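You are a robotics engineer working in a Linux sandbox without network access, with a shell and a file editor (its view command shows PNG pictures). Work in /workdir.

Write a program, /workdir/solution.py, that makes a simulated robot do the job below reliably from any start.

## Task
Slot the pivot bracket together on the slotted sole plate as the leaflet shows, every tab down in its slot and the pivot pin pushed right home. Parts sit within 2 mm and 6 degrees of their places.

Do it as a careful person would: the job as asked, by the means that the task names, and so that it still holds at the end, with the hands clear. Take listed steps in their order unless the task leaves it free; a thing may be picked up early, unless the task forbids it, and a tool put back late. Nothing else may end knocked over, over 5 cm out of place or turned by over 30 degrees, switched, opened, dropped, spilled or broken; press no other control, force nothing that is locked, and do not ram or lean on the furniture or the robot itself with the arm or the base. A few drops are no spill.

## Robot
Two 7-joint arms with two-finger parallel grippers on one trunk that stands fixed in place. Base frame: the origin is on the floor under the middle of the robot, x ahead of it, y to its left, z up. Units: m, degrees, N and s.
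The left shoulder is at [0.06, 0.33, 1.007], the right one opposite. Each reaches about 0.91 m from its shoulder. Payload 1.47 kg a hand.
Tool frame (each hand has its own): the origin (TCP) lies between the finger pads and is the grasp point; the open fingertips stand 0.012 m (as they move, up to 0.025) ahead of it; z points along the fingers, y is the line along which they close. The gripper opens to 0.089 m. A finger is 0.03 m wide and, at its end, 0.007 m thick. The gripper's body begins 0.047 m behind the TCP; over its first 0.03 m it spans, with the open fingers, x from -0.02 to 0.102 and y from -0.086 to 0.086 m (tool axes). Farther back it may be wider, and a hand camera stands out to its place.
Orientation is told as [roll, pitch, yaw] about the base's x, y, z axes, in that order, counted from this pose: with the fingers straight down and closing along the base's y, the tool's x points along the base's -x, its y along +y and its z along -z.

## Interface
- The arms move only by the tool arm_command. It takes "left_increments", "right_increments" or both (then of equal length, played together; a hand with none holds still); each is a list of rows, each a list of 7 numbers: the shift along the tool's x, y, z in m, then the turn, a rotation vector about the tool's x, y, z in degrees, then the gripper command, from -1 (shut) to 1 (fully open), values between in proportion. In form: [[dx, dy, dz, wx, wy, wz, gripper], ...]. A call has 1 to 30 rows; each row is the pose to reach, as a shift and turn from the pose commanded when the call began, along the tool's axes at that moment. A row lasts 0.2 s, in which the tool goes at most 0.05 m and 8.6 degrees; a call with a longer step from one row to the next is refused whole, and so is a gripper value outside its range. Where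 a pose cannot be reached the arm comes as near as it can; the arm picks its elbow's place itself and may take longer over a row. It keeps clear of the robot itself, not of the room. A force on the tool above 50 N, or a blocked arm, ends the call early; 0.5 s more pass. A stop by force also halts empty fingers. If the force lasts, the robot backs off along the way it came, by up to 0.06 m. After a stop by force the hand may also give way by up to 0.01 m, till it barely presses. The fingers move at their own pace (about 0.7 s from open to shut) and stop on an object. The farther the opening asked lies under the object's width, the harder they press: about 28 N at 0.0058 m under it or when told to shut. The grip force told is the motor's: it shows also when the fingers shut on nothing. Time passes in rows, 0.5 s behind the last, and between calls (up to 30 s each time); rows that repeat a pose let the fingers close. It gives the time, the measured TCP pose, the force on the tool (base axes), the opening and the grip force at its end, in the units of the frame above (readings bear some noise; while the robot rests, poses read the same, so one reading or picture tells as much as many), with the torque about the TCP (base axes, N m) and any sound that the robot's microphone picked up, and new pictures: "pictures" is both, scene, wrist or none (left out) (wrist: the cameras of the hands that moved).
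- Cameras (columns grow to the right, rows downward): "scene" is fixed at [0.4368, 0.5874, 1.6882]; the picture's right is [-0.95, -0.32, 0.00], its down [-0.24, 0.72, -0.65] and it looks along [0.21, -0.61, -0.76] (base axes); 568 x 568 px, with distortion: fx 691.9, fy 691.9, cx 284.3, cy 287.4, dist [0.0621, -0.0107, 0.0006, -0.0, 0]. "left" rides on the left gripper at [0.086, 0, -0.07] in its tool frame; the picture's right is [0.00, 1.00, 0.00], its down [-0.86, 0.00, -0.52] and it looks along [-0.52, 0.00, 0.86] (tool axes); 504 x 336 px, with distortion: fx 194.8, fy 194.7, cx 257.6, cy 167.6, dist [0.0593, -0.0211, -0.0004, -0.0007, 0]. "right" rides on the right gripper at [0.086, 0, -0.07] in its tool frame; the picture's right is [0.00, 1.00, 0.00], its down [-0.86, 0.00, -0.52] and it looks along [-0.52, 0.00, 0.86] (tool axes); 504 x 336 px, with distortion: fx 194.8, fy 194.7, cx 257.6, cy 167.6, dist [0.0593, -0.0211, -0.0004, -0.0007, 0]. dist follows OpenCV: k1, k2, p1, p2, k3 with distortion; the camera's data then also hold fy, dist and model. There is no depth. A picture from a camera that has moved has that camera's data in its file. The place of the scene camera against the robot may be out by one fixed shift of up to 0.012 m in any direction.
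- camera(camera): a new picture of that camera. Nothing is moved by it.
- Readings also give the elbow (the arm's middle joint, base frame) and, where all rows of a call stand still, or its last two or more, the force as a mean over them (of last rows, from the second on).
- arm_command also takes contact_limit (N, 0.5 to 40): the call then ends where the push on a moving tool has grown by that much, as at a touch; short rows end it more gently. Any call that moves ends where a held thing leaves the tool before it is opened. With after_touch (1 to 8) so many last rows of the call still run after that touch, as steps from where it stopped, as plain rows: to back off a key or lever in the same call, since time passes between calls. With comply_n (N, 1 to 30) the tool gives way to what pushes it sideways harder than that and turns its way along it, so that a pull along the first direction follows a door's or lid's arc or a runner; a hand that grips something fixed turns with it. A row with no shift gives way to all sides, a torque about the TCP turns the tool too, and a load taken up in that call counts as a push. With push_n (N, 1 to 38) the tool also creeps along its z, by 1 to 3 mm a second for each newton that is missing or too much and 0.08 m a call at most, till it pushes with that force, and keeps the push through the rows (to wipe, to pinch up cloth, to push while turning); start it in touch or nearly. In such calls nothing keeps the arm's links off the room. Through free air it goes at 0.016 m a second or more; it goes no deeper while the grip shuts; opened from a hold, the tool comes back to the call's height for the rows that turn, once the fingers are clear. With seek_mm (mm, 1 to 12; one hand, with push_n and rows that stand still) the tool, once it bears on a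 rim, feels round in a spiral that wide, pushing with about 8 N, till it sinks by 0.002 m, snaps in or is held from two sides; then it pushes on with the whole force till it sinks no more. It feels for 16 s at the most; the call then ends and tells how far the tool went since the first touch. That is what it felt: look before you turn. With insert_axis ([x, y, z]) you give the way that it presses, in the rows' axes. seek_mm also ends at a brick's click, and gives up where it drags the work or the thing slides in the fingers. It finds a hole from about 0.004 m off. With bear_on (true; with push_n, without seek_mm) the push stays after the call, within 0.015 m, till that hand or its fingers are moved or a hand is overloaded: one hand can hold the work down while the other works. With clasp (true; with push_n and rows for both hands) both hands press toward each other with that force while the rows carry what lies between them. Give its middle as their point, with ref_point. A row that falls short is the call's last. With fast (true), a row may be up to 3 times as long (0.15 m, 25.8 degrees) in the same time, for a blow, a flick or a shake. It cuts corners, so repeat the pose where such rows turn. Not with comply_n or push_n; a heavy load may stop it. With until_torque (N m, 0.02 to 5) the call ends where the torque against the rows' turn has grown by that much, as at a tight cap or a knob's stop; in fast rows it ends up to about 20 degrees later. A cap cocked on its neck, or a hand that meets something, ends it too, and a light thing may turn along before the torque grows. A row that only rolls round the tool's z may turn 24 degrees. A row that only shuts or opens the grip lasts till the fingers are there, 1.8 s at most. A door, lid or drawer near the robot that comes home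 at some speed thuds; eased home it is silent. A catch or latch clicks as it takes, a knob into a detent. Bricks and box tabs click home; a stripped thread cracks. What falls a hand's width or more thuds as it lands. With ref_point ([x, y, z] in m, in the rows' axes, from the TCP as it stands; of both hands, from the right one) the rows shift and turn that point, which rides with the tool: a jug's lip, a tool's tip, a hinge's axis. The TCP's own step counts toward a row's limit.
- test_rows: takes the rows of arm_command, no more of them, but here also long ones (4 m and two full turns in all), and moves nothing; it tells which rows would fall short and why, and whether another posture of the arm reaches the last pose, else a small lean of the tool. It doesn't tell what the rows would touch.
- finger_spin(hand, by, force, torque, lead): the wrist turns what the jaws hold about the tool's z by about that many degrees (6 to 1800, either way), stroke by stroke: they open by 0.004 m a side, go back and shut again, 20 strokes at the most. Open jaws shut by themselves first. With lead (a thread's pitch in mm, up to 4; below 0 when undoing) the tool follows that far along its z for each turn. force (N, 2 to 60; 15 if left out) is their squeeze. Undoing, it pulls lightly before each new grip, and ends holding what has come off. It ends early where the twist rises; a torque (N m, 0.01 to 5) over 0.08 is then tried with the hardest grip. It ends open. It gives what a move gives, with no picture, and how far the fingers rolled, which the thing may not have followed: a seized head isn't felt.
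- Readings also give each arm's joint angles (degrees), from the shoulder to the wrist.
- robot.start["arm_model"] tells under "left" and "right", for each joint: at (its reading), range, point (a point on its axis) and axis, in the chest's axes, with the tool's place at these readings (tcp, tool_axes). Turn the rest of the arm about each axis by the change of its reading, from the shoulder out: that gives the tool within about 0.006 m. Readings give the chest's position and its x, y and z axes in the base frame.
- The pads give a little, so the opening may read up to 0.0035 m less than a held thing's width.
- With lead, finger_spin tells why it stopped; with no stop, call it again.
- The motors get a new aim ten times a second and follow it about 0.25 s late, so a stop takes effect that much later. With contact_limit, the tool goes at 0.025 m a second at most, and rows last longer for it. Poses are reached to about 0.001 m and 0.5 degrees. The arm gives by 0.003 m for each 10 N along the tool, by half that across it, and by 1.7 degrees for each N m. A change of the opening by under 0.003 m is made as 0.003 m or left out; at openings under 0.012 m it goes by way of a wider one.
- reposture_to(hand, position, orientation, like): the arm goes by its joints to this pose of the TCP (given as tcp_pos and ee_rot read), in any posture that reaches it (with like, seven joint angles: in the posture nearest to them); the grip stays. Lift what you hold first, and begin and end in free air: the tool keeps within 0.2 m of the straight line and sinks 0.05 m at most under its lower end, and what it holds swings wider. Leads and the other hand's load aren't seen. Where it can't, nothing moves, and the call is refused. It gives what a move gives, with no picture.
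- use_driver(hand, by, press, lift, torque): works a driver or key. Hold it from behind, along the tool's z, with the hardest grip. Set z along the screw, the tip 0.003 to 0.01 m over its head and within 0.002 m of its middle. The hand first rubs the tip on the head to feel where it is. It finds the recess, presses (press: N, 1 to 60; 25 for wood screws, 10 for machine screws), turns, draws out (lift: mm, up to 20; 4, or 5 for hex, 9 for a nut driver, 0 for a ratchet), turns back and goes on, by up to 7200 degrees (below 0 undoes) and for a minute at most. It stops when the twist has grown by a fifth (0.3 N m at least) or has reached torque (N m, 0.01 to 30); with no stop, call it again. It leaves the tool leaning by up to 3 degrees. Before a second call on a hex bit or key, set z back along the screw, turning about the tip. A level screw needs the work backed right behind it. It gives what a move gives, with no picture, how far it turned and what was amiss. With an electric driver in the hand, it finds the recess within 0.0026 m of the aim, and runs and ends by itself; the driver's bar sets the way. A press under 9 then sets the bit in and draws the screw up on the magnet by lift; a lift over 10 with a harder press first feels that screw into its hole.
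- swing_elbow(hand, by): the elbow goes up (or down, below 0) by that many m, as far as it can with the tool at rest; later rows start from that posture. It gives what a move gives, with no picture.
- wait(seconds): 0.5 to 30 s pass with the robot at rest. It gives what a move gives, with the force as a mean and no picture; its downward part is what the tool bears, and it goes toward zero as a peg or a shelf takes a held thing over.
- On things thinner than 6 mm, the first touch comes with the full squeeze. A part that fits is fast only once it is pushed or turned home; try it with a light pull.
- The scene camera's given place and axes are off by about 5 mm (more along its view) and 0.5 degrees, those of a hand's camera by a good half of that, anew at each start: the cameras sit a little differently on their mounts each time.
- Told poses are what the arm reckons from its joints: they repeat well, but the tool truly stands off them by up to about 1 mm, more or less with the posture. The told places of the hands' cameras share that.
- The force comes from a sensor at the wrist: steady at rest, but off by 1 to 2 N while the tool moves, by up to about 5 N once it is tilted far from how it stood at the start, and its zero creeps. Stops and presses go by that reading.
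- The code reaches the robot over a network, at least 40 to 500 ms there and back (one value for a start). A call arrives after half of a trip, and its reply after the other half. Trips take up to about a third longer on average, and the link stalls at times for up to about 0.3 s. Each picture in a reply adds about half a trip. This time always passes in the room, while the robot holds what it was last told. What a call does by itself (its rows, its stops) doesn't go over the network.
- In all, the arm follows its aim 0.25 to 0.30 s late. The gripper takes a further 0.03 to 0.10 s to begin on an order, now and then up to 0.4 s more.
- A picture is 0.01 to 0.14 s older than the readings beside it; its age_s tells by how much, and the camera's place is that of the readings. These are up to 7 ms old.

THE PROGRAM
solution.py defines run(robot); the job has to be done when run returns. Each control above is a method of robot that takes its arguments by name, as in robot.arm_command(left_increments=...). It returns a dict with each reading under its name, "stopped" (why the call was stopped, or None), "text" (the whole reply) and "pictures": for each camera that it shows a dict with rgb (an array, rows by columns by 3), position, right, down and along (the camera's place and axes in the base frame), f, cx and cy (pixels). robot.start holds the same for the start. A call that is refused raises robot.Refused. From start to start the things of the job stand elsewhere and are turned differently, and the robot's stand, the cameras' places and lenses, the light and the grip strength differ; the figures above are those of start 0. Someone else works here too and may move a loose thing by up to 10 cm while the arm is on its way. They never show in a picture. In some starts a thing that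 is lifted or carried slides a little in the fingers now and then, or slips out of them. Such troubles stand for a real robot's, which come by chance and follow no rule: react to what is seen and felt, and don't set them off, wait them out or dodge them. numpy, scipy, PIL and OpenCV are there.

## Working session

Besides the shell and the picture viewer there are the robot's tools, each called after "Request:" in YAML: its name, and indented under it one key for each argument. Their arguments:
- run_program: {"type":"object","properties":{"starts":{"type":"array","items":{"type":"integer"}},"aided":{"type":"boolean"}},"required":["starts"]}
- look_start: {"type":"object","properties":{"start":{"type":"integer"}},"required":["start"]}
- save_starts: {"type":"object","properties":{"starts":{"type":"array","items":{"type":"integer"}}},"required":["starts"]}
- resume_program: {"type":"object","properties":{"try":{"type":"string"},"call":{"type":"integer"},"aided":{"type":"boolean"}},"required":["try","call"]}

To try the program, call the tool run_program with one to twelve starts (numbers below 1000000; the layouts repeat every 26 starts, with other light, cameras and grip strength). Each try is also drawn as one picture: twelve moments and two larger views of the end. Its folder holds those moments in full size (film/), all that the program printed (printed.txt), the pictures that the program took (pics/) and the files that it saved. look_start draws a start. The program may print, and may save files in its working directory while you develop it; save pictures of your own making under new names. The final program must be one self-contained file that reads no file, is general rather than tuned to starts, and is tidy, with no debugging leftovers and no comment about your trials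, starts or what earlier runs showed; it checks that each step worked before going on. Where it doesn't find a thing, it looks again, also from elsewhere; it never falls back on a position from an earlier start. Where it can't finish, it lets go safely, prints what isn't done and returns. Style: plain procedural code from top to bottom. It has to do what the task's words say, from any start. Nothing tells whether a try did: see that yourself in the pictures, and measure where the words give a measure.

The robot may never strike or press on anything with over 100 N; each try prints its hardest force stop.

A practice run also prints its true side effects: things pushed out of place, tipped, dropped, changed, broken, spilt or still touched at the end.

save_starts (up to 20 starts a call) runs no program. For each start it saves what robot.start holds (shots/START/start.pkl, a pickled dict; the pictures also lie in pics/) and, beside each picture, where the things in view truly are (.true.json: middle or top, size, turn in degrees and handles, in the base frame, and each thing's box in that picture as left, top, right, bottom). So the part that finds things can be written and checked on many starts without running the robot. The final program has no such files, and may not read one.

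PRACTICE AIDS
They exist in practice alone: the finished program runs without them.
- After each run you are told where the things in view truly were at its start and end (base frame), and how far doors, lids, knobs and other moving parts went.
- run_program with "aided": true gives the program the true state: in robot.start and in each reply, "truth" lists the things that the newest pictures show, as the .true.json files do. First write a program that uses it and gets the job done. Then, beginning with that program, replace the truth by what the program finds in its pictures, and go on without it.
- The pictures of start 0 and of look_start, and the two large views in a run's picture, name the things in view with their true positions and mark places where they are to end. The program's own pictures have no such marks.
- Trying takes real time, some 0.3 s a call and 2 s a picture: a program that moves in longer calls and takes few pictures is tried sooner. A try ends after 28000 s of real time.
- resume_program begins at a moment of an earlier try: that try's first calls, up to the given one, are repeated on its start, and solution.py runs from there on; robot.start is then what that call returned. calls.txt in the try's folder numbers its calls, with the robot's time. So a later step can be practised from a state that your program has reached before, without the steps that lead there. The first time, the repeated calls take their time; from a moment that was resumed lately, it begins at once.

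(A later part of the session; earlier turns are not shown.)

```bash
cd /workdir && cat src/e_search.py src/g_handle.py
```

```text
# ---------------------------------------------------------------- finding again what has fallen or been moved

def free_seats(name):
    taken = [part["seat"] for part in things_named(name) if part["seat"] is not None]
    return [seat for seat in SEATS[name] if all(apart(seat, other)[0] > 0.01 for other in taken)]


def is_on_plate(point):
    return bool(np.all(np.abs(carry(inverse(sole_pose()), point)[:2]) < (0.12, 0.08)))


def lose(part):
    part.update(known=False, seat=None)


def note_pose(part, pose):
    """Notes where a lost part was found, and whether that is in its rack or in one of its seats."""
    name = part["name"]
    part.update(pose=pose, known=True, astray=True)
    state["far_fence"] = max(state["far_fence"], middle_of(part)[0] + 0.025)
    for place in twins(name, part["laid_out"]) if name != "boss" else ():
        distance, angle = apart(place, pose)
        if distance < 0.003 and angle < 5:
            part["pose"] = place
    for seat in [twin for seat in free_seats(name) for twin in twins(name, seat)]:
        distance, angle = apart(sole_pose() @ seat, pose)
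        if distance < 0.0022 and angle < (10 if name == "boss" else 4):
            part.update(pose=sole_pose() @ seat, seat=seat)


def fit_work(views):
    """The pose in which close views show the sole plate with all that is seated on it."""
    built = [thing for thing in state["things"] if thing["name"] == "sole" or thing["seat"] is not None]
    shape = [body for thing in built for body in moved(SHAPES[thing["name"]], inverse(sole_pose()) @ thing["pose"])]
    others = others_than(*built) + [(SHAPES[part["name"]], held_pose(hand)) for hand, (part, _) in state["held"].items()]
    found = fit(shape, sole_pose(), views, (6, 6, 1, 0.1, 0.1, 3), (5, 3, 2, 1.5, 1.2), others)
    print("   sole fit", round(found["match"], 2), found["count"], six(sole_pose(), found["pose"]))  # DBG
    if found["match"] < 0.4:
        raise RuntimeError("the sole plate is not where it was")
    return found["pose"]


def check_work():
    """Looks at the work from all round: notes where the plate lies, and which parts have left their seats."""
    sole = things_named("sole")[0]
    views = close_views(sole["pose"][:3, 3] + 0.01 * Z)
    found = fit(SHAPES["sole"], sole["pose"], views, (10, 10, 0.3, 0, 0, 5), (9, 6, 4, 2.5, 1.5), others_than(sole))
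    pose = found["pose"] if found["match"] > 0.4 else find_or_look_again("sole", overview())
    put_sole(levelled(min(twins("sole", pose), key=lambda twin: apart(twin, sole["pose"])[1]), sole["pose"][2, 3]))
    seated = [part for name in NEEDED for part in things_named(name) if part["seat"] is not None]
    for part in seated:
        found = fit(SHAPES[part["name"]], part["pose"], views, (2, 2, 2, 1, 1, 1), (3, 2, 1.5), others_than(part))
        print("   still", part["name"], round(found["match"], 2), found["count"], six(part["pose"], found["pose"]))  # DBG
        off = (found["pose"] - part["pose"])[:3, 3]
        in_place = found["match"] > 0.42 and np.linalg.norm(off) < 0.0032 and off[2] < 0.002
        if part["name"] in ("boss", seated[-1]["name"]) and found["count"] > 40 and not in_place:
            lose(part)
    state["work_in_doubt"] = False


def boss_pose(views, point):
    """How the boss near this point lies, or None where there is none."""
    others, floors = others_than(), np.array([state["bench"]] + [sole_pose()[2, 3]] * is_on_plate(point))
    fits = []
    for floor, tilt in itertools.product(floors, BOSS_TILTS):
        attitude, slack = resting_boss(np.zeros(3), 0, tilt), (5, 5, 0.7, 0, 0, 20 * bool(tilt % 180))
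        shape = moved(SHAPES["boss"], attitude)
        starts = [flat_pose(*point[:2], floor, yaw) for yaw in range(0, 360, 30 if tilt % 180 else 360)]
        found = best_fit(shape, starts, views, slack, others, (6, 4, 2.5, 1.5))
        starts = [found["pose"] @ turn(Z, yaw) @ shift(0.003 * way) for yaw in (0, 180) for way in (0 * X, X, -X, Y, -Y)]
        found = best_fit(shape, starts, views, slack, others, (3, 2, 1.5, 1.2))
        fits.append(dict(found, pose=found["pose"] @ attitude))
    pose = max(fits, key=lambda found: found["match"] * found["count"] ** 0.15)["pose"]
    found = fit(SHAPES["boss"], pose, views, ANY_WAY, (3, 2, 1.5, 1.2), others)
    pose = found["pose"]
    print("  boss seen", [(round(float(f["match"]), 2), f["count"]) for f in fits], np.round(pose[:3, 3], 3), round(tilt_of(pose)), round(found["match"], 2), found["count"])  # DBG
    if found["match"] < 0.45:
        return None
    tilt = min(BOSS_TILTS, key=lambda usual: abs(usual - tilt_of(pose)))
    tilt = tilt if abs(tilt - tilt_of(pose)) < 9 else tilt_of(pose)
    yaw, middle = np.arctan2(pose[1, 2], pose[0, 2]) / DEG, carry(pose, MIDDLES["boss"])
    lowest = middle[2] - carry(resting_boss(np.zeros(3), 0, tilt), MIDDLES["boss"])[2]
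    floor = floors[np.abs(floors - lowest).argmin()]
    return resting_boss(np.r_[middle[:2], floor if abs(floor - lowest) < 0.003 else lowest], yaw, tilt)


def find_boss_again(boss):
    """Where a lost boss lies: first it is sought round its last place, then all over the bench."""
    def is_new(pose):
        return pose is not None and all(np.linalg.norm((carry(pose, MIDDLES["boss"]) - middle_of(other))[:2]) > 0.014
                                        for other in things_named("boss") if other["known"])

    last = middle_of(boss)
    for spin in (None, 0, -45, 45):
        views = close_views(last) if spin is None else overview(spin)
        poses = find_bosses(views, [other for other in others_than() if other[0] is not SHAPES["boss"]])
        for pose in filter(is_new, poses):
            point = carry(pose, MIDDLES["boss"])
            near = spin is None and np.linalg.norm(point - last) < 0.05
            pose = boss_pose(views if near else close_views(point), point)
            if is_new(pose):
                return pose
    return None


def is_possible(name, pose, others):
    """Whether a part can lie like this, without being sunk into the bench or into other things."""
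    flatten = {"deck": (1, 1, 0), "pin": (1, 0, 0)}.get(name, (1, 0, 1))
    core = carry(pose, MIDDLES[name] + (outline(name) - MIDDLES[name]) * flatten)
    return np.mean((core[:, 2] < state["bench"]) | (distances(core, others, MM) < MM / 10)) < 0.3


def part_pose(part, views, spot):
    """The best fit of a lost rib, deck, cheek or pin to these views of a spot, however it lies; or None."""
    name, others, bench = part["name"], others_than(), state["bench"]
    points, tangents = edge_cloud(views, np.r_[spot[:2] - 0.16, bench - 0.004], np.r_[spot[:2] + 0.16, bench + 0.125])
    new = ((points[:, 2] > bench + 0.0025) & (distances(points, others, 0.003) > 0.0025) & (points[:, 1] < BENCH_AREA[1][1])
           & (points[:, 0] < state["far_fence"] + 0.05 + 0.55 * (points[:, 2] - bench)))
    starts = [part["pose"]]
    if new.sum() > 50:
        starts += cloud_poses(SHAPES[name] + PIN_PLAN * (name == "pin"), points[new], tangents[new], bench)
    centre, fits = shift((outline(name).min(0) + outline(name).max(0)) / 2), []
    for _ in range(2):
        fits += [fit(SHAPES[name], pose, views, (6, 6, 6, 10, 10, 10), (5, 3, 2, 1.5, 1.2), others) for pose in starts]
        fits = sorted((found for found in fits if found["count"] > 30 * len(views) and is_possible(name, found["pose"], others) and all(
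            np.linalg.norm(carry(found["pose"], MIDDLES[name]) - middle_of(other)) > 0.006
            for other in things_named(name) if other["known"])), key=lambda found: -found["match"])
        starts = [found["pose"] @ centre @ change @ inverse(centre) for found in fits[:2]
                  for change in (turn(X, 180), turn(Z, 180), *(shift(0.004 * way) for way in (X, -X, Y, -Y, Z, -Z)))]
    print("  part seen", name, np.round(spot[:2], 2), len(views), new.sum(), [round(float(f["match"]), 2) for f in fits[:8]], fits and (fits[0]["count"], np.round(carry(fits[0]["pose"], MIDDLES[name]), 3), round(tilt_of(fits[0]["pose"]))))  # DBG
    return fits[0] if fits else None


def right_way_up(name, pose):
    """The deck is the same on both faces, and the pin all round."""
    if name == "deck" and pose[2, 2] < 0:
        return pose @ shift(2 * MIDDLES[name]) @ turn(X, 180)
    if name == "pin":
        return pose @ turn(X, np.arctan2(-pose[2, 1], pose[2, 2]) / DEG)
    return pose


def find_part_again(part):
    """Where a lost part lies: first it is sought round its last place, then all over the bench.

    A faint likeness counts only where the whole bench shows no better one.
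    """
    last, level, best = middle_of(part), state["bench"] + 0.015, dict(match=0.47)
    spots = [np.array([x, y, level]) for x in (0.6, 0.78) for y in np.arange(state["side_fence"] + 0.16, 0.36, 0.2)]
    for spot in [np.r_[last[:2], level]] + sorted(spots, key=lambda spot: np.linalg.norm(spot - last)):
        found = part_pose(part, close_views(spot), spot)
        if found and found["match"] > 0.4:
            middle = carry(found["pose"], MIDDLES[part["name"]])
            if found["match"] < 0.55 or np.linalg.norm(middle - spot) > 0.07:
                found = part_pose(dict(part, pose=found["pose"]), close_views(middle, 8), middle)
            if found and found["match"] > best["match"]:
                best = found
        if best["match"] > 0.55:
            break
    return right_way_up(part["name"], best["pose"]) if "pose" in best else None


def find_again(part):
    """Looks for a lost part and notes where it lies; whether it was found."""
    pose = find_boss_again(part) if part["name"] == "boss" else find_part_again(part)
    if pose is not None:
        note_pose(part, pose)
    return pose is not None


# ---------------------------------------------------------------- picking up and putting in

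UNITS = np.array([MM, MM, MM, DEG, DEG, DEG])
RELIEF = np.array([2.6, 2.6, 2.6, 0.8, 0.8, 0.8])      # N for which the hand gives way by a mm, N m for a degree
BEARABLE = np.array([3.4, 3.4, 3.4, 0.5, 0.5, 0.5])    # N and N m that do not yet shift the sole plate
YIELDING = np.array([0, 0, 0, 0.3, 0.3, 0])            # the same for a part that lets its slots guide it
WHOLE_STEPS = np.array(list(itertools.product(range(-4, 5), repeat=3)))
# How far short of its seat each part meets its first slot, in mm.
RIMS = {"boss": 5, "long rib": 5, "cross rib": 40, "deck": 5, "cheek": 50, "pin": 65}
# The quick and the slow sweep that find a part's slots: which of its six freedoms, and by how many mm or degrees.
SWEEPS = {"boss": ((0, 1.3), (1, 1.3)), "long rib": ((1, 1), (5, 0.6)), "cross rib": ((1, 1), (5, 0.7)),
          "deck": ((1, 1), (5, 0.6)), "cheek": ((3, 1.3), (5, 1.2)), "pin": ((0, 1.5), (1, 1.5))}


def grip(hand, part, pose, hold):
    """Brings the fingers round a part that has this pose and shuts them; the pads centre and square it."""
    grasp = pose @ hold["tool"]
    set_fingers({hand: hold["opening"]})
    move(hand, [backed_off(grasp, 0.035)])
    if follow(hand, [grasp], contact_limit=6) and apart(tool_pose(hand), grasp)[0] > 0.002:
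        raise RuntimeError("the fingers met something on their way to the " + part["name"])
    set_fingers({hand: 0})
    if not hold["least"] <= finger_gap(hand) <= hold["width"] + 0.002:
        raise RuntimeError("the fingers missed the " + part["name"])
    off = untwist(inverse(tool_pose(hand)) @ grasp) * [1, 0, 1, 0, 1, 0]
    state["held"][hand], state["grip"][hand] = (part, twist(off) @ inverse(hold["tool"])), finger_gap(hand)


def take(way):
    """Goes over the part, makes sure that it is still there, and grips it."""
    part, hand, hold, pose = way["part"], way["hand"], way["hold"], way["pose"]
    name, things = part["name"], others_than()
    print("   == " + name, hand, np.round(pose[:3, 3], 3), "lean", round(180 - tilt_of(pose @ hold["tool"])), "w", hold["width"], "cost %.1f" % way["cost"], "to", np.round(way["goal"][:3, 3], 3))  # DBG
    park(*HANDS)
    for height in np.arange(0.05, 0.15, 0.01):
        over = within_reach(hand, backed_off(pose @ hold["tool"], height))
        if clearance(carry(over, hand_points(FULL_OPENING)), things) > 0.008:
            break
    state["opening"][hand] = FULL_OPENING
    travel(hand, over)
    level = flat_pose(*pose[:3, 3], heading(pose))
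    asides = {"boss": [X, -X, Y, -Y], "pin": [Y / 2, -Y / 2, Y, -Y]}.get(name, [])    # gleams on round parts look like edges
    starts = [level] + [level @ shift(0.003 * aside) for aside in asides]
    found = best_fit(moved(SHAPES[name], inverse(level) @ pose), starts, [look(hand)], (3, 3, 0.7, 0, 0, 2),
                     others_than(part), (4, 2.5, 1.5, 1.2))
    print("   part fit", name, round(found["match"], 2), found["count"], six(level, found["pose"]))  # DBG
    lose(part)
    if found["match"] < (0.35 if part["astray"] else 0.48):
        raise RuntimeError("the %s is not where it was" % name)
    part["pose"] = levelled(found["pose"], level[2, 3]) @ inverse(level) @ pose
    grip(hand, part, part["pose"], hold)


def let_go(hand):
    state["held"].pop(hand, None)
    set_fingers({hand: min(finger_gap(hand) + PLAY, FULL_OPENING)})
    move(hand, [within_reach(hand, backed_off(tool_pose(hand), 0.045))], step=0.015)


def wrench_on(hand):
    return np.array([state["reading"][hand + "_force"], state["reading"][hand + "_torque"]])


def nudge(hand, point, axes, change):
    """Shifts and turns a point that rides with the tool by about so many mm and degrees along these axes.

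    The arm moves by whole mm and half degrees along the base's axes, so the nearest such step is asked
    for; where staying put sideways is nearly as good, it stays put. Returns why it stopped early, or None.
    """
    tool, halves = tool_pose(hand), 2 * axes @ change[3:]
    spin = np.trunc(halves + 0.4 * np.sign(halves)) / 2 * DEG
    wanted, steps = change[:3] + np.cross(spin, tool[:3, 3] - point) @ axes / MM, WHOLE_STEPS @ axes
    step = WHOLE_STEPS[np.argmin(np.square(steps - wanted) @ [1, 1, 0.4] + 0.2 * np.hypot(*steps.T[:2]))]
    return send({hand: [twist(np.r_[tool[:3, 3] + step * MM, spin]) @ frame(tool[:3, :3])]})


def feel_in(hand, goal, way_out, tare, patience, drops_home=False):
    """Works the held part to its goal in short steps, led by the force; whether it got there.

    Poses are kept as offsets from the goal, in mm and degrees, with z along the way out. While the
    part sinks it gives way to what touches it; where it bears on a rim it is swept to and fro.
    A part that drops home by itself is there as soon as it has entered; one that leads the hand
    off to the side is pivoting in the fingers.
    """
    part, in_hand = state["held"][hand]
    out, rim = way_out @ goal[:3, :3], RIMS[part["name"]]
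    lean = twist(np.r_[0, 0, 0, unit(np.cross(Z, out)) * np.arccos(np.clip(out[2], -1, 1))])
    goal, in_hand = goal @ lean, in_hand @ lean
    quick, slow = np.zeros((2, 6))
    (first, quick[first]), (second, slow[second]) = SWEEPS[part["name"]]
    middle, level, stuck = np.zeros(6), np.inf, 0
    leeway = 7 + np.hypot(*(inverse(goal) @ tool_pose(hand) @ in_hand)[:2, 3]) / MM
    while True:
        pose = tool_pose(hand) @ in_hand
        now = untwist(inverse(goal) @ pose) / UNITS
        force, torque = wrench_on(hand) - tare
        push = np.ravel([force, torque + np.cross((tool_pose(hand) - pose)[:3, 3], force)] @ goal[:3, :3])
        level, stuck = (now[2], 0) if now[2] < level - 0.4 else (level, stuck + 1)
        print("      feel", stuck, np.round(now, 1), np.round(push[:3], 1), np.round(push[3:], 2))  # DBG
        deep, touched = now[2] < 2.3, np.linalg.norm(force) > 1.3
        if deep and drops_home:
            return True
        home = deep and stuck > 0 and push[2] > 4
        over = home or stuck > patience + 4 * deep or now[2] < -6 or np.hypot(*now[:2]) > leeway
        wanted, limit = middle, BEARABLE
        if over:
            limit = 0
        elif stuck > 2 and not deep:
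            size, phase = min(0.7 + stuck / 50, 1.8), 2 * np.pi * (stuck - 2)
            wanted = middle + size * (quick * np.sin(phase / 13) + slow * np.sin(phase / 47))
        elif touched:
            limit = YIELDING
            guided = (YIELDING == 0) & ((quick + slow == 0) | (now[2] < rim - 1))
            middle[guided] = now[guided]
        change = np.clip(wanted - now, (push - limit) / RELIEF, (push + limit) / RELIEF)
        press = 0.5 if over else 5.5 if deep or stuck % 13 == 2 else 3.2
        wary = stuck or over or touched or now[2] < 9 or -3 < now[2] - rim < 4.5
        change[2] = (push[2] - press) / RELIEF[2] if wary else -3
        stopped = nudge(hand, pose[:3, 3], goal[:3, :3], change)
        if stopped:
            raise RuntimeError("the %s could not be put in (%s)" % (part["name"], stopped.split(";")[0]))
        if over:
            return home


def set_down(hand, goal, lift):
    """Carries the held part to a place on the bench or in its rack and leaves it there."""
    part, in_hand = state["held"][hand]
    carry_to(hand, raised(goal, LIFTS[part["name"]]) @ inverse(in_hand), lift)
    feel_in(hand, goal, Z, wrench_on(hand), 20, part["name"] != "boss")
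    part.update(pose=goal, known=part["name"] == "boss" and tilt_of(goal) < 1)
    let_go(hand)


def watch(watcher):
    """A picture by one hand's camera of what the other one holds."""
    view, hand = look(watcher), other_hand(watcher)
    mask_lumps(view, tool_pose(hand), gripper_lumps(finger_gap(hand)))
    return view


def watching_poses(watcher):
    """Poses from which this hand's camera sees the face of the part in the other hand, the best first."""
    hand = other_hand(watcher)
    pose, busy = held_pose(hand), cKDTree(carry(tool_pose(hand), moving_points(hand)))
    things, points, options = others_than(), hand_points(FULL_OPENING)[::3], []
    for distance, spin, out, aside, glance in itertools.product(
            (0.24, 0.3), (0, 50, -50, 100, -100), (10, 30, 50, 70), (0, 25, -25, 50, -50), (0, 28, -28)):
        camera = gaze(watcher, pose[:3, 3], distance, spin, out, aside) @ MOUNT @ turn(Y, glance)
        sight, tool = unit(pose[:3, 3] - camera[:3, 3]) @ pose[:3, :3], camera @ inverse(MOUNT)
        facing = np.hypot(*sight[:2]) if state["held"][hand][0]["name"] == "boss" else abs(sight[1])
        if facing > 0.35:
            options.append((arm_cost(watcher, [tool]) / 15 + distance + abs(glance) / 400 - min(facing, 0.65), tool))
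    for cost, tool in sorted(options, key=lambda option: option[0]):
        placed = carry(tool, points)
        if (cost < np.inf and fence_room(placed) > 0.05 and clearance(placed, things) > 0.02
                and all(busy.query(carry(on_way, points), distance_upper_bound=0.06)[0].min() > 0.06
                        for on_way in swing(watcher, tool, home_pose(watcher), 0)[::2])):
            yield tool


def side_views(hand):
    """A picture of the held part's face by the other hand's camera, if that hand has room."""
    watcher = other_hand(hand)
    state["opening"][watcher] = FULL_OPENING
    for tool in itertools.islice(watching_poses(watcher), 5):
        try:
            travel(watcher, tool)
            view = watch(watcher)
            travel(watcher, home_pose(watcher))
            return [dict(view, pose=sole_pose() @ inverse(fit_work([view])) @ view["pose"])]
        except (RuntimeError, state["robot"].Refused):
            park(watcher)
    return []


def measure_hold(hand, views):
    """Finds out from the hand's own picture and these views how the part sits in the fingers; whether it could be seen.

    The part may have slid down in them or pivoted between the pads.
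    """
    if not views:
        return False
    part, pads = state["held"][hand][0], tool_pose(hand) @ shift(0, 0, 0.015)
    at_pads, views, fits = inverse(pads) @ held_pose(hand), views + [look(hand)], []
    for tilts in ((0, 6, -6), [tilt for tilt in range(-70, 71, 10) if tilt]):
        starts = [backed_off(pads, -down) @ turn(Y, tilt) for down in (0, 0.005, 0.01) for tilt in tilts]
        fits.append(best_fit(moved(SHAPES[part["name"]], at_pads), starts, views, (6, 0.5, 6, 0.2, 6, 0.3), others_than()))
        if fits[-1]["match"] > 0.5 or part["name"] == "boss":
            break
    found = max(fits, key=lambda found: found["match"] * min(1, found["count"] / 100))
    print("  hold", part["name"], len(views), round(found["match"], 2), found["count"], six(held_pose(hand), found["pose"] @ at_pads))  # DBG
    seen = found["match"] > 0.4 and found["count"] > 30
    if seen:
        state["held"][hand] = (part, inverse(tool_pose(hand)) @ found["pose"] @ at_pads)
    return seen


def hand_over(way):
    """Holds the part up for the other hand, which takes it."""
    giver, taker, part = way["hand"], other_hand(way["hand"]), way["part"]
    carry_to(giver, way["meeting"] @ inverse(state["held"][giver][1]), LIFTS[part["name"]])
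    state["opening"][taker] = FULL_OPENING
    travel(taker, held_pose(giver) @ way["second"]["tool"] @ shift(0, 0, -0.08))
    if not measure_hold(giver, [watch(taker)]) or apart(held_pose(giver), way["meeting"])[1] > 15:
        raise RuntimeError("the %s has turned in the fingers" % part["name"])
    grip(taker, part, held_pose(giver), way["second"])
    let_go(giver)
    park(giver)


def line_up(hand, seat):
    """Looks at the held part and the plate together and sets the part just before its seat; gives the goal."""
    (part, in_hand), view = state["held"][hand], look(hand)
    name = part["name"]
    held = fit(SHAPES[name], held_pose(hand), [view], (3, 1, 3, 0.2, 3, 0.3), (6, 4, 2.5, 1.5, 1.2))
    print("   held fit", name, round(held["match"], 2), held["count"], six(held_pose(hand), held["pose"]))  # DBG
    in_hand = shift(0, (inverse(tool_pose(hand)) @ held["pose"] - in_hand)[1, 3], 0) @ in_hand
    state["held"][hand] = (part, in_hand)
    put_sole(levelled(fit_work([view]), sole_pose()[2, 3]))
    ready = before_seat(name, sole_pose() @ seat, STANDOFFS[name])
    distance, angle = apart(held_pose(hand), ready)
    if distance > 0.0015 or angle > 0.8:
        move(hand, [ready @ inverse(in_hand)], step=0.005)
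    return sole_pose() @ seat


def put_in(hand, goal):
    """Carries the held part to its seat, feels it home, lets go and checks that it sits."""
    part, in_hand = state["held"][hand]
    name, seat = part["name"], inverse(sole_pose()) @ goal
    way_out = (before_seat(name, goal, 1) - goal)[:3, 3]
    carry_to(hand, before_seat(name, goal, STANDOFFS[name]) @ inverse(in_hand), LIFTS[name])
    if state["work_in_doubt"]:
        raise RuntimeError("something was heard to fall")
    for attempt in range(3):
        if attempt or part["astray"] and name != "boss":
            measure_hold(hand, side_views(hand))
        goal = line_up(hand, seat)
        tare = wrench_on(hand)
        if feel_in(hand, goal, way_out, tare, 4, name == "boss"):
            break
        measure_hold(hand, side_views(hand))
        off = (held_pose(hand) - goal)[:3, 3]
        in_line = np.linalg.norm(np.cross(off, way_out)) < 0.0025 and apart(held_pose(hand), goal)[1] < 3
        if (in_line or attempt) and feel_in(hand, goal, way_out, tare, 60, name == "boss"):
            break
        move(hand, [shift(way_out * (STANDOFFS[name] - (held_pose(hand) - goal)[:3, 3] @ way_out)) @ tool_pose(hand)], 0.003)
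    else:
        raise RuntimeError("the %s would not go in" % name)
    print("   in", name, hand, attempt, six(goal, held_pose(hand)))  # DBG
    part.update(pose=goal, seat=seat, known=True)
    let_go(hand)
    check_seat(part, way_out, look(hand))


def carry_out(way):
    """Takes a part and brings it to its goal, which is its seat or else a spot on the bench."""
    part, hand = way["part"], way["hand"]
    part["tries"].append((hand, way["hold"]["tool"]))
    take(way)
    if "meeting" in way:
        hand_over(way)
        hand = other_hand(hand)
    if is_on_plate(way["goal"][:3, 3]):
        put_in(hand, way["goal"])
    else:
        set_down(hand, way["goal"], LIFTS[part["name"]])
    part["tries"].clear()


def check_seat(part, way_out, view):
    """A glance at the part that was just seated and at the bosses; any doubt calls for a look from all round."""
    slack = (4, 0.5, 0.5, 0.5, 2, 2) if part["name"] == "pin" else (0.5, 0.5, 4, 2, 2, 0.5)
    found = fit(SHAPES[part["name"]], part["pose"], [view], slack, (5, 3, 2, 1.5, 1.2), others_than(part))
    shares = [brass_share(view, boss["pose"], others_than(boss)) for boss in things_named("boss") if boss["seat"] is not None]
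    print("   seat fit", part["name"], round(found["match"], 2), found["count"], six(part["pose"], found["pose"]), [s if s is None else round(s, 2) for s in shares])  # DBG
    if (found["match"] < 0.45 or (found["pose"] - part["pose"])[:3, 3] @ way_out > 0.002
            or any(share is not None and share < 0.2 for share in shares)):
        state["work_in_doubt"] = True
```

```bash
cd /workdir && cat src/b_shapes.py src/e_find.py
```

```text
# ---------------------------------------------------------------- shapes of the kit
# A solid is an outline (mm) drawn out along a third axis; a shape is a list of solids.

LYING = np.eye(3)
STANDING = np.array([X, Z, -Y]).T
END_ON = np.array([Y, Z, X]).T
CELL = 0.25


def arc(x, y, radius, start=0, end=360):
    steps = max(3, int(abs(end - start) / 15))
    angles = np.linspace(start, end, steps + 1)[:steps + (end - start != 360)] * DEG
    return list(zip(x + radius * np.cos(angles), y + radius * np.sin(angles)))


def oblong(x, y, length, width, corner=0):
    a, b = length / 2 - corner, width / 2 - corner
    corners = [(x + a, y + b), (x - a, y + b), (x - a, y - b), (x + a, y - b)]
    if not corner:
        return corners
    return [p for k, c in enumerate(corners) for p in arc(*c, corner, 90 * k, 90 * k + 90)]


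def mirrored(half):
    return half + [(-u, v) for u, v in half[::-1]]


def solid(loops, low, high, axes=LYING, round_=None, faces=(0, 1)):
    """Samples a solid's edges and draws its section, for fitting, sight lines and clearances."""
    loops = [np.array(loop, float) for loop in loops]
    points, tangents = [], []
    for loop in loops:
        steps = np.roll(loop, -1, 0) - loop
        ways = unit(steps)
        for start, step, way, before in zip(loop, steps, ways, np.roll(ways, 1, 0)):
            length = np.linalg.norm(step)
            sharp = way @ before < 0.8
            if sharp and high - low > 3:
                for share in (0.3, 0.5, 0.7):
                    points.append([*start, low + share * (high - low)])
                    tangents.append(Z)
            if sharp and length < 3:
                continue
            count = max(1, round(length / (2.5 if length < 40 else 4)))
            for share, face in itertools.product((np.arange(count) + 0.5) / count, faces):
                points.append([*(start + share * step), (low, high)[face]])
                tangents.append([*way, 0])
    corner = loops[0].min(0) - 1
    size = np.ceil((loops[0].max(0) + 1 - corner) / CELL).astype(int)
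    section = np.zeros(size[::-1], np.uint8)
    for k, loop in enumerate(loops):
        cv2.fillPoly(section, [np.round((loop - corner) / CELL * 16).astype(np.int32)], int(k == 0), shift=4)
    return dict(place=frame(axes), corner=corner, section=cv2.erode(section, np.ones((3, 3), np.uint8)) > 0,
                distance=cv2.distanceTransform(1 - section, cv2.DIST_L2, 5) * CELL,
                low=np.r_[loops[0].min(0), low], high=np.r_[loops[0].max(0), high], round=round_,
                points=np.array(points) @ axes.T * MM, tangents=np.array(tangents) @ axes.T)


def cylinder(radius, low, high, axes=LYING, bore=0, faces=(0, 1)):
    loops = [arc(0, 0, radius)] + ([arc(0, 0, bore)] if bore else [])
    return solid(loops, low, high, axes, radius, faces)


def block(x, y, z):
    """A box from its three ranges (mm)."""
    return solid([oblong(np.mean(x), np.mean(y), x[1] - x[0], y[1] - y[0])], *z, faces=(1,))


def moved(shape, pose):
    return [dict(body, place=pose @ body["place"], points=carry(pose, body["points"]),
                 tangents=body["tangents"] @ pose[:3, :3].T) for body in shape]


def at_mm(x, y, z, yaw=0):
    return flat_pose(x * MM, y * MM, z * MM, yaw)


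FOUR = [(1, 1), (-1, 1), (-1, -1), (1, -1)]
CHEEK_SLOTS = [oblong(20 * s, 0, 5.5, 30.5) for s in (1, -1)]
SHAPES = {
    "sole": [solid([oblong(0, 0, 220, 140, 6)] + CHEEK_SLOTS
                   + [arc(92 * a, 52 * b, 7.8) for a, b in FOUR]
                   + [oblong(36 * a, 22 * b, 20.5, 5.5) for a, b in FOUR]
                   + [oblong(60 * a, 44 * b, 5.5, 16.5) for a, b in FOUR], -6, 0, faces=(1,))],
    "boss": [cylinder(12, 0, 15, bore=4.5), cylinder(7.5, -5, 0, bore=4.5, faces=(0,))],
    "long rib": [solid([mirrored([(26, 0), (26, -3.5), (27.5, -5), (44.5, -5), (46, -3.5), (46, 0), (80, 0),
                                  (80, 40), (64.3, 40), (62.8, 38.5), (62.8, 19.7), (57.2, 19.7),
                                  (57.2, 38.5), (55.7, 40), (48, 40), (48, 43.5), (46.5, 45), (33.5, 45),
                                  (32, 43.5), (32, 40)])], -2.5, 2.5, STANDING)],
    "cross rib": [solid([mirrored([(17.7, 0), (19.2, 1.5), (19.2, 20.3), (24.8, 20.3), (24.8, 1.5), (26.3, 0),
                                   (36, 0), (36, -3.5), (37.5, -5), (50.5, -5), (52, -3.5), (52, 0), (58, 0),
                                   (58, 10), (32, 40)])], -2.5, 2.5, STANDING)],
    "deck": [solid([oblong(0, 0, 150, 60, 4)] + CHEEK_SLOTS
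                   + [oblong(40 * a, 22 * b, 16.5, 5.5) for a, b in FOUR], 0, 6)],
    "cheek": [solid([[(-26, 0), (-15, 0), (-15, -48.5), (-13.5, -50), (13.5, -50), (15, -48.5), (15, 0), (26, 0)]
                     + arc(0, 30, 26, 0, 180), arc(0, 30, 8.4)], -2.5, 2.5, STANDING)],
    "pin": [cylinder(8, -65, 0, END_ON, faces=(0,)), cylinder(12, 0, 23.5, END_ON)],
    "rib rack": [block((-65, 65), y, (0, 20)) for y in ((-95, -78), (-72, -28), (-22, 22), (28, 72), (78, 95))],
    "cheek rack": [block((-75, 75), y, (0, 28)) for y in ((-22, -3), (3, 22))],
    "deck stand": [block((-60, 60), (-17, 17), (-22, 0))],
    "pin cradle": [block(x, y, (-24, 2)) for x in ((-62, -54), (-12, -4)) for y in ((-13, -9), (9, 13))]
    + [block((-66, -2), (-13, 13), (-24, -14))],
}
PIN_PLAN = [solid([[(-66, -8), (0, -8), (0, -12), (24, -12), (24, 12), (0, 12), (0, 8), (-66, 8)]], -1, 0, faces=(1,))]

# Height of each thing's origin over the bench as it is laid out, and what belongs with it there.
STANDS = {"sole": 0.006, "boss": 0.005, "deck": 0.022, "pin": 0.024, "rib rack": 0, "cheek rack": 0}
WITH_IT = {"rib rack": [("cross rib", at_mm(0, -75, 11)), ("cross rib", at_mm(0, -25, 11)),
                        ("long rib", at_mm(0, 25, 11)), ("long rib", at_mm(0, 75, 11))],
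           "cheek rack": [("cheek", at_mm(-43, 0, 56)), ("cheek", at_mm(43, 0, 56))],
           "deck": [("deck stand", at_mm(0, 0, 0))], "pin": [("pin cradle", at_mm(0, 0, 0))]}

# Where the parts go, in the frame of the sole plate's top face, in the leaflet's order.
SEATS = {"boss": [at_mm(92 * a, 52 * b, 0) for a, b in FOUR],
         "long rib": [at_mm(0, 22, 0), at_mm(0, -22, 0)],
         "cross rib": [at_mm(60, 0, 0, 90), at_mm(-60, 0, 0, 90)],
         "deck": [at_mm(0, 0, 40)],
         "cheek": [at_mm(20, 0, 46, 90), at_mm(-20, 0, 46, 90)],
         "pin": [at_mm(22.5, 0, 76), at_mm(-22.5, 0, 76, 180)]}
NEEDED = {"boss": 4, "long rib": 2, "cross rib": 2, "deck": 1, "cheek": 2, "pin": 1}
# Each part's centre of mass in its own frame.
MIDDLES = {name: np.array(point) * MM for name, point in (
    ("sole", (0, 0, -3)), ("boss", (0, 0, 7.5)), ("long rib", (0, 0, 19)), ("cross rib", (0, 0, 18)),
    ("deck", (0, 0, 3)), ("cheek", (0, 0, 6)), ("pin", (-13, 0, 0)))}
# A boss comes to rest upright, on the edges of spigot and flange, on its side or upside down.
BOSS_TILTS = np.array([0, 42, 90, 180])


def outline(name):
    return np.vstack([body["points"] for body in SHAPES[name]])


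def twins(name, pose):
    """The poses in which the part is just the same."""
    return [pose @ turn(Z, yaw) for yaw in range(0, 360, {"boss": 15, "pin": 360}.get(name, 180))]


def resting(name, spot, attitude):
    """The pose of a part that is turned like the attitude and rests on this spot."""
    pose = frame(attitude[:3, :3]) @ shift(-MIDDLES[name])
    return shift(spot - carry(pose, outline(name))[:, 2].min() * Z) @ pose


def resting_boss(spot, yaw, tilt):
    """The pose of a boss that rests on this spot with its top tilted toward the yaw."""
    return resting("boss", spot, turn(Z, yaw) @ turn(Y, tilt))


# ---------------------------------------------------------------- finding the kit

BENCH_AREA = ((0.5, 0.92), (-0.62, 0.42))
LEVEL = (4, 4, 1, 0, 0, 3)
ANY_WAY = (4, 4, 4, 8, 8, 8)


def things_named(name):
    return [thing for thing in state["things"] if thing["name"] == name]


def loose(name):
    return [part for part in things_named(name) if part["seat"] is None]


def middle_of(thing):
    return carry(thing["pose"], MIDDLES[thing["name"]])


def add_thing(name, pose):
    """Notes a thing. It is not `known` while it is held or lost, and `astray` once it had to be found again."""
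    state["things"].append(dict(name=name, pose=pose, laid_out=pose, seat=None, known=True, astray=False,
                                tries=[], drags=[], moves=0))
    return state["things"][-1]


def put_sole(pose):
    """Notes where the sole plate is, and with it the parts that are seated on it."""
    for thing in state["things"]:
        if thing["name"] == "sole":
            thing["pose"] = pose
        elif thing["seat"] is not None:
            thing["pose"] = pose @ thing["seat"]


def sole_pose():
    return things_named("sole")[0]["pose"]


def gaze(hand, point, distance, spin=0, out=0, aside=0):
    """A tool pose from which the camera sees the point clear of the fingers."""
    sight = MOUNT[:3, 3] + distance * unit([-0.33, 0, 0.94])
    for more in range(0, 50, 2):
        pose = tool_at(hand, point, spin, outward(hand, point, out + more, aside)) @ shift(-sight)
        if stretch(hand, pose) < LONGEST_REACH - 0.01:
            break
    return pose


def look_from(hand, pose):
    """A picture from this pose, or from above it where it is not well over all that may stand on the bench."""
    travel(hand, within_reach(hand, raised(pose, max(0, state["bench"] + 0.16 - pose[2, 3]))))
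    return look(hand)


def overview(spin=0):
    """Pictures of the whole bench."""
    views = []
    for hand, spots in (("left", [(0.6, 0.3), (0.8, 0.28), (0.8, 0.08), (0.6, 0.05)]),
                        ("right", [(0.6, -0.32), (0.8, -0.33), (0.8, -0.13), (0.62, -0.1)])):
        park(other_hand(hand))
        state["opening"][hand] = FULL_OPENING
        views += [look_from(hand, gaze(hand, (x, y, state["bench"]), 0.27, spin, 15 + abs(spin) / 3)) for x, y in spots]
    return views


def close_views(point, count=6):
    """Pictures of a spot from near by and from sides as different as the arms have room for."""
    things, points, options = others_than(), hand_points(FULL_OPENING)[::3], []
    for hand, distance, out, aside, spin in itertools.product(HANDS, (0.21, 0.27), (0, 20, 40), (0, 30, -30), (0, 60, -60, 120, -120)):
        tool = gaze(hand, point, distance, spin, out, aside)
        cost, placed, sight = arm_cost(hand, [tool]), carry(tool, points), unit(point - (tool @ MOUNT)[:3, 3])
        if (cost < 2.5 and sight[2] < -0.7 and placed[:, 2].min() > state["bench"] + 0.075
                and fence_room(placed) > 0.03 and clearance(placed, things, 0.04) > 0.035):
            options.append(dict(hand=hand, tool=tool, spin=spin, sight=sight, cost=cost / 12 + 3 * distance))
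    if not options:
        return close_views(point + 0.03 * unit(sole_pose()[:3, 3] - point) + 0.005 * Z, count)
    chosen = []
    for _ in range(min(count, len(options))):
        chosen.append(min(options, key=lambda option: option["cost"] - min(
            [np.linalg.norm(option["sight"] - other["sight"]) for other in chosen], default=-option["sight"][2])))
    views = []
    for option in sorted(chosen, key=lambda option: (option["hand"], option["spin"])):
        park(other_hand(option["hand"]))
        state["opening"][option["hand"]] = FULL_OPENING
        travel(option["hand"], option["tool"])
        views.append(look(option["hand"]))
    return views


def best_fit(shape, poses, views, slack=LEVEL, others=(), reaches=(4, 2.5, 1.5)):
    fits = [fit(shape, pose, views, slack, reaches, others) for pose in poses]
    return max(fits, key=lambda found: found["match"] * min(1, found["count"] / 60))


def sole_sightings(views, sole):
    """(view, pose in the camera's frame, weight) for each view that shows the sole plate near this pose."""
    sightings = []
    for view in views:
        found = best_fit(SHAPES["sole"], [raised(sole, height) for height in (0, 0.008, -0.008)], [view],
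                         (8, 8, 8, 1, 1, 2), reaches=(9, 6, 4, 2.5, 1.5, 1.2))
        if found["match"] > 0.5 and found["count"] > 200:
            spread = 3 * np.linalg.inv(found["information"]) + np.diag([0.35 * MM] * 3 + [0.06 * DEG] * 3) ** 2
            sightings.append((view, inverse(view["pose"]) @ found["pose"], np.linalg.cholesky(np.linalg.inv(spread)).T))
    return sightings


def spot_sole(views):
    """Roughly where the sole plate lies, or None. Cameras that are not calibrated disagree, so each view counts alone."""
    for pose in search(SHAPES["sole"], views, state["bench"] + STANDS["sole"], BENCH_AREA, 180, 6):
        if len(sole_sightings(views, pose)) > 1:
            return pose
    return None


def calibrate(views, sole):
    """Finds how the hand cameras sit on their mounts, and the sole plate's pose, from views of that plate."""
    sightings = sole_sightings(views, sole)
    if any(sum(view["hand"] == hand for view, _, _ in sightings) < 4 for hand in HANDS):
        return None

    def unpack(x):
        mounts = {"left": MOUNT @ twist(x[:6]), "right": MOUNT @ twist(x[6:12])}
        return mounts, flat_pose(*(sole[:3, 3] + x[12:15]), heading(sole) + x[15] / DEG)

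    def misfit(x):
        mounts, plate = unpack(x)
        rows = [weight @ untwist(inverse(plate) @ view["tool"] @ mounts[view["hand"]] @ seen)
                for view, seen, weight in sightings]
        return np.concatenate(rows + [x[:12] / np.tile([3 * MM, 3 * MM, 6 * MM] + [0.4 * DEG] * 3, 2)])

    state["mount"], plate = unpack(least_squares(misfit, np.zeros(16), loss="soft_l1", f_scale=2, x_scale=1e-3).x)
    for view in views:
        view["pose"] = view["tool"] @ state["mount"][view["hand"]]
    return plate


def find_level(name, views):
    """Finds a rack with its parts, the deck, the pin or the sole plate; None if it is not to be seen."""
    shape = SHAPES[name] + [body for part, place in WITH_IT.get(name, ()) if part in NEEDED for body in moved(SHAPES[part], place)]
    others = others_than(*(thing for thing in state["things"] if thing["name"] == name or thing["seat"] is not None))
    height = state["bench"] + STANDS[name]
    if name == "pin":    # it is so plain that any tube resembles it, so each strip of the bench has its own candidates
        strips = np.linspace(*BENCH_AREA[1], 4)
        poses = [pose for ys in zip(strips, strips[1:]) for pose in search(PIN_PLAN, views, height, (BENCH_AREA[0], ys), 360, 5)]
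    else:
        poses = search(SHAPES[name], views, height, BENCH_AREA, 180, 4)
    if name in ("pin", "rib rack"):
        middle = shift(-0.022 if name == "pin" else 0, 0, 0)
        poses += [pose @ middle @ turn(Z, 180) @ inverse(middle) for pose in poses]
    poses = [pose for pose in poses if all(np.linalg.norm(pose[:2, 3] - other[:2, 3]) > 0.04 for _, other in others)]
    found = best_fit(shape, poses, views, others=others) if poses else None
    return found["pose"] if found and found["match"] > 0.4 else None


def brass_share(view, pose, others):
    """How much of a boss at this pose the view shows as brass; None where it shows too little of it."""
    if "brass" not in view:
        view["brass"] = cv2.dilate(brass(view).astype(np.uint8), np.ones((3, 3), np.uint8))
    points = carry(pose, [(x * MM, y * MM, z * MM) for x, y in arc(0, 0, 10) for z in (3, 8, 13)])
    pixels, shown = project(view, points)
    at = np.clip(np.round(pixels).astype(int), 0, np.array(view["free"].shape[::-1]) - 1)
    shown &= view["free"][at[:, 1], at[:, 0]] & ~hidden(view["pose"][:3, 3], points, others)
    return view["brass"][at[shown, 1], at[shown, 0]].mean() if shown.mean() > 0.5 else None


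def find_bosses(views, others):
    """Poses of the bosses that stand on the bench, surest first."""
    level = state["bench"] + STANDS["boss"]
    spots = []
    for view in views:
        blobs = cv2.morphologyEx(brass(view).astype(np.uint8), cv2.MORPH_CLOSE, np.ones((5, 5), np.uint8))
        _, _, stats, middles = cv2.connectedComponentsWithStats(blobs)
        for spot, area in zip(on_level(view, middles, level + 0.008)[1:], stats[1:, cv2.CC_STAT_AREA]):
            size = np.sqrt(area) * np.linalg.norm(spot - view["pose"][:3, 3]) / view["f"][0]
            if 0.008 < size < 0.06 and all(low - 0.02 < v < high for v, (low, high) in zip(spot, BENCH_AREA)):
                spots.append(spot)
    found = []
    for spot in spots:
        if any(np.linalg.norm(spot[:2] - pose[:2, 3]) < 0.012 and merit > 0.35 for merit, pose in found):
            continue
        starts = [flat_pose(spot[0] + dx, spot[1] + dy, level, 0) for dx, dy in ((0, 0), (4e-3, 0), (-4e-3, 0), (0, 4e-3), (0, -4e-3))]
        near = sorted((view for view in views if brass_share(view, starts[0], others) is not None),
                      key=lambda view: np.linalg.norm(view["pose"][:3, 3] - spot))[:5]
        if near:
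            best = best_fit(SHAPES["boss"], starts, near, (6, 6, 0.5, 0, 0, 0), others)
            shares = [brass_share(view, best["pose"], others) or 0 for view in near]
            found.append((best["match"] * min(1, 1.5 * np.median(shares)), best["pose"]))
    poses = []
    for merit, pose in sorted(found, key=lambda entry: -entry[0]):
        if merit > 0.25 and all(apart(pose, other)[0] > 0.02 for other in poses):
            poses.append(pose)
    return poses


def find_or_look_again(name, views):
    """The level pose of a thing; as long as it is not seen, pictures from elsewhere are added to the views."""
    for spin in (0, -45, 45):
        if spin:
            views += overview(spin)
        pose = find_level(name, views)
        if pose is not None:
            return pose
    raise RuntimeError("the %s is not to be seen" % name)


def survey():
    """Looks the bench over, calibrates the hand cameras on the sole plate and notes where everything is."""
    for hand in HANDS:
        go_by_joints(hand, home_pose(hand))
    views = []
    for spin, distance in ((0, 0.22), (-45, 0.19), (45, 0.25)):
        views += overview(spin)
        sole = spot_sole(views)
        if sole is None:
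            continue
        for hand in HANDS[::-1]:
            park(other_hand(hand))
            views += [look_from(hand, gaze(hand, sole[:3, 3], distance, *way))
                      for way in ((-85, 10, -15), (-30, 35, 15), (30, 0, -20), (85, 10, 15))]
        sole = calibrate(views, sole)
        if sole is not None:
            break
    else:
        raise RuntimeError("the cameras could not be set up on the sole plate")
    state.update(bench=sole[2, 3] - STANDS["sole"], things=[])
    add_thing("sole", sole)
    for name in ("rib rack", "deck", "cheek rack", "pin"):
        pose = levelled(find_or_look_again(name, views), state["bench"] + STANDS[name])
        add_thing(name, pose)
        for other, place in WITH_IT[name]:
            add_thing(other, pose @ place)
    for pose in find_bosses(views, others_than())[:NEEDED["boss"]]:
        add_thing("boss", levelled(pose, state["bench"] + STANDS["boss"]))
    state["side_fence"] = things_named("cheek rack")[0]["pose"][1, 3] - 0.23
    state["far_fence"] = max(state["far_fence"], *(thing["pose"][0, 3] + 0.03 for thing in state["things"]))
    while len(things_named("boss")) < NEEDED["boss"]:
        add_thing("boss", sole)["known"] = False
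```

View /workdir/runs/068_start364/film.png

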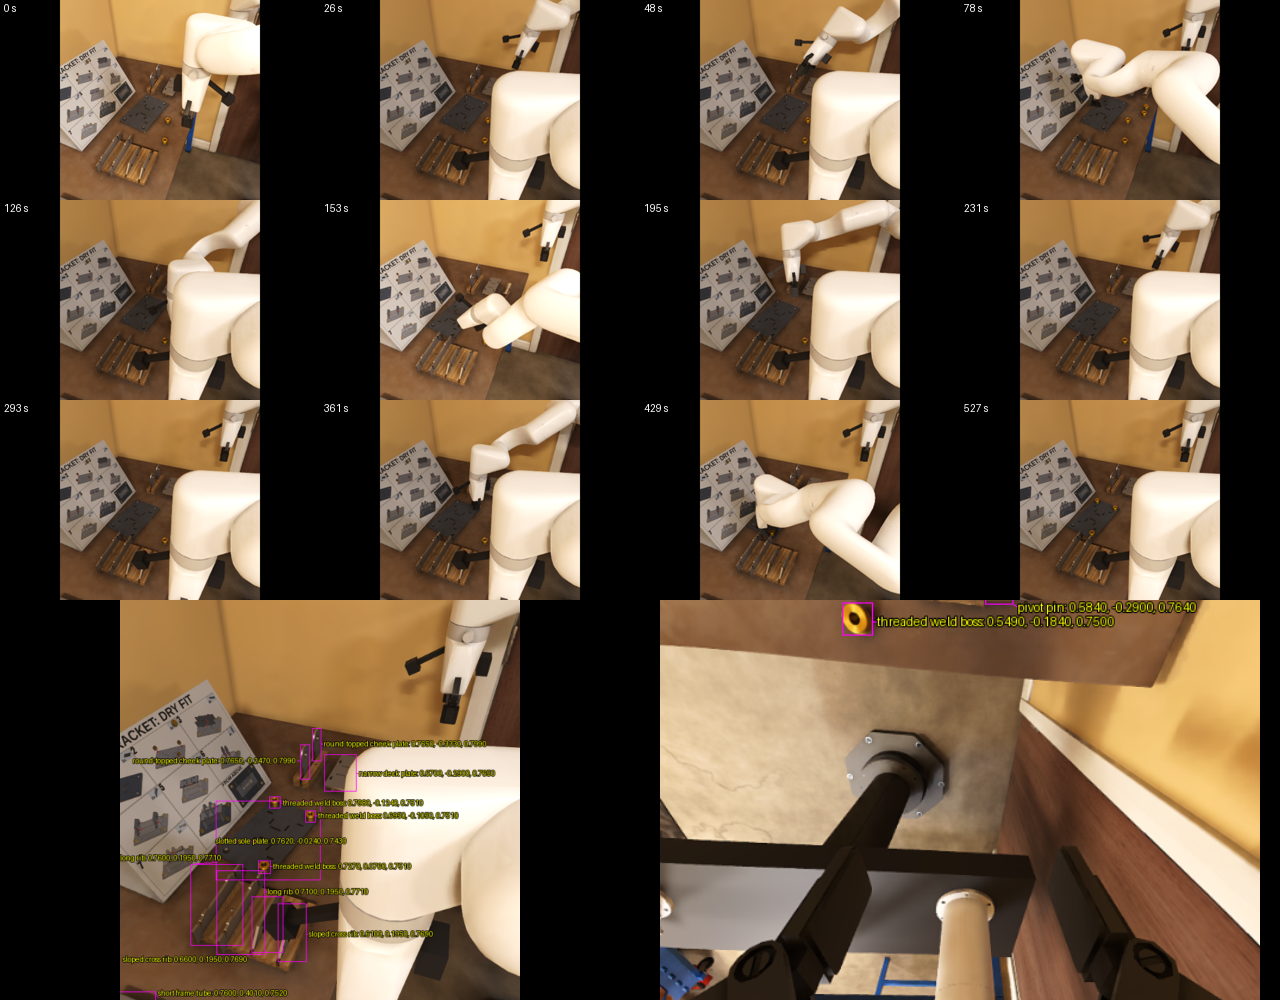

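```bash
cd /workdir && cut -c1-150 runs/068_start364/calls.txt | sed -n 28,90p; cat runs/068_start364/printed.txt | cut -c1-200 | head; cat runs/068_start367/printed.txt | cut -c1-200 | head
```

```text
28 54.3 s camera
29 58.3 s arm_command
30 58.7 s camera
31 60.2 s arm_command
32 63.2 s reposture_to
33 69.3 s arm_command
34 69.7 s camera
35 73.6 s arm_command
36 74.0 s camera
37 78.0 s arm_command
38 78.4 s camera
39 82.5 s arm_command
40 82.9 s camera
41 105.5 s arm_command
42 108.7 s reposture_to
43 112.4 s arm_command
44 112.8 s camera
45 114.8 s arm_command
46 116.0 s arm_command
47 118.3 s arm_command
48 120.1 s arm_command
49 121.7 s arm_command
50 123.0 s arm_command
51 124.2 s arm_command
52 125.7 s arm_command
53 126.8 s arm_command
54 128.0 s arm_command
55 129.1 s arm_command
56 130.2 s arm_command
57 131.4 s arm_command
58 132.5 s arm_command
59 133.7 s arm_command
60 134.8 s arm_command
61 135.9 s arm_command
62 137.1 s arm_command
63 138.2 s arm_command
64 139.3 s arm_command
65 140.9 s arm_command
66 142.6 s arm_command
67 145.2 s arm_command
68 147.4 s reposture_to
69 152.6 s arm_command
70 153.7 s arm_command
71 155.7 s arm_command
72 159.9 s arm_command
73 162.1 s arm_command
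74 167.8 s arm_command
75 169.4 s arm_command
76 171.4 s arm_command
77 173.8 s reposture_to
78 176.5 s arm_command
79 176.9 s camera
80 179.5 s arm_command
81 179.9 s camera
82 183.7 s arm_command
83 184.1 s camera
84 186.6 s arm_command
85 190.3 s reposture_to
86 194.8 s arm_command
87 195.2 s camera
88 198.9 s arm_command
89 199.3 s camera
90 205.4 s arm_command
Not seated: boss, long rib, long rib, cross rib, cross rib, deck, cheek, cheek, pin
The bracket is together.
```

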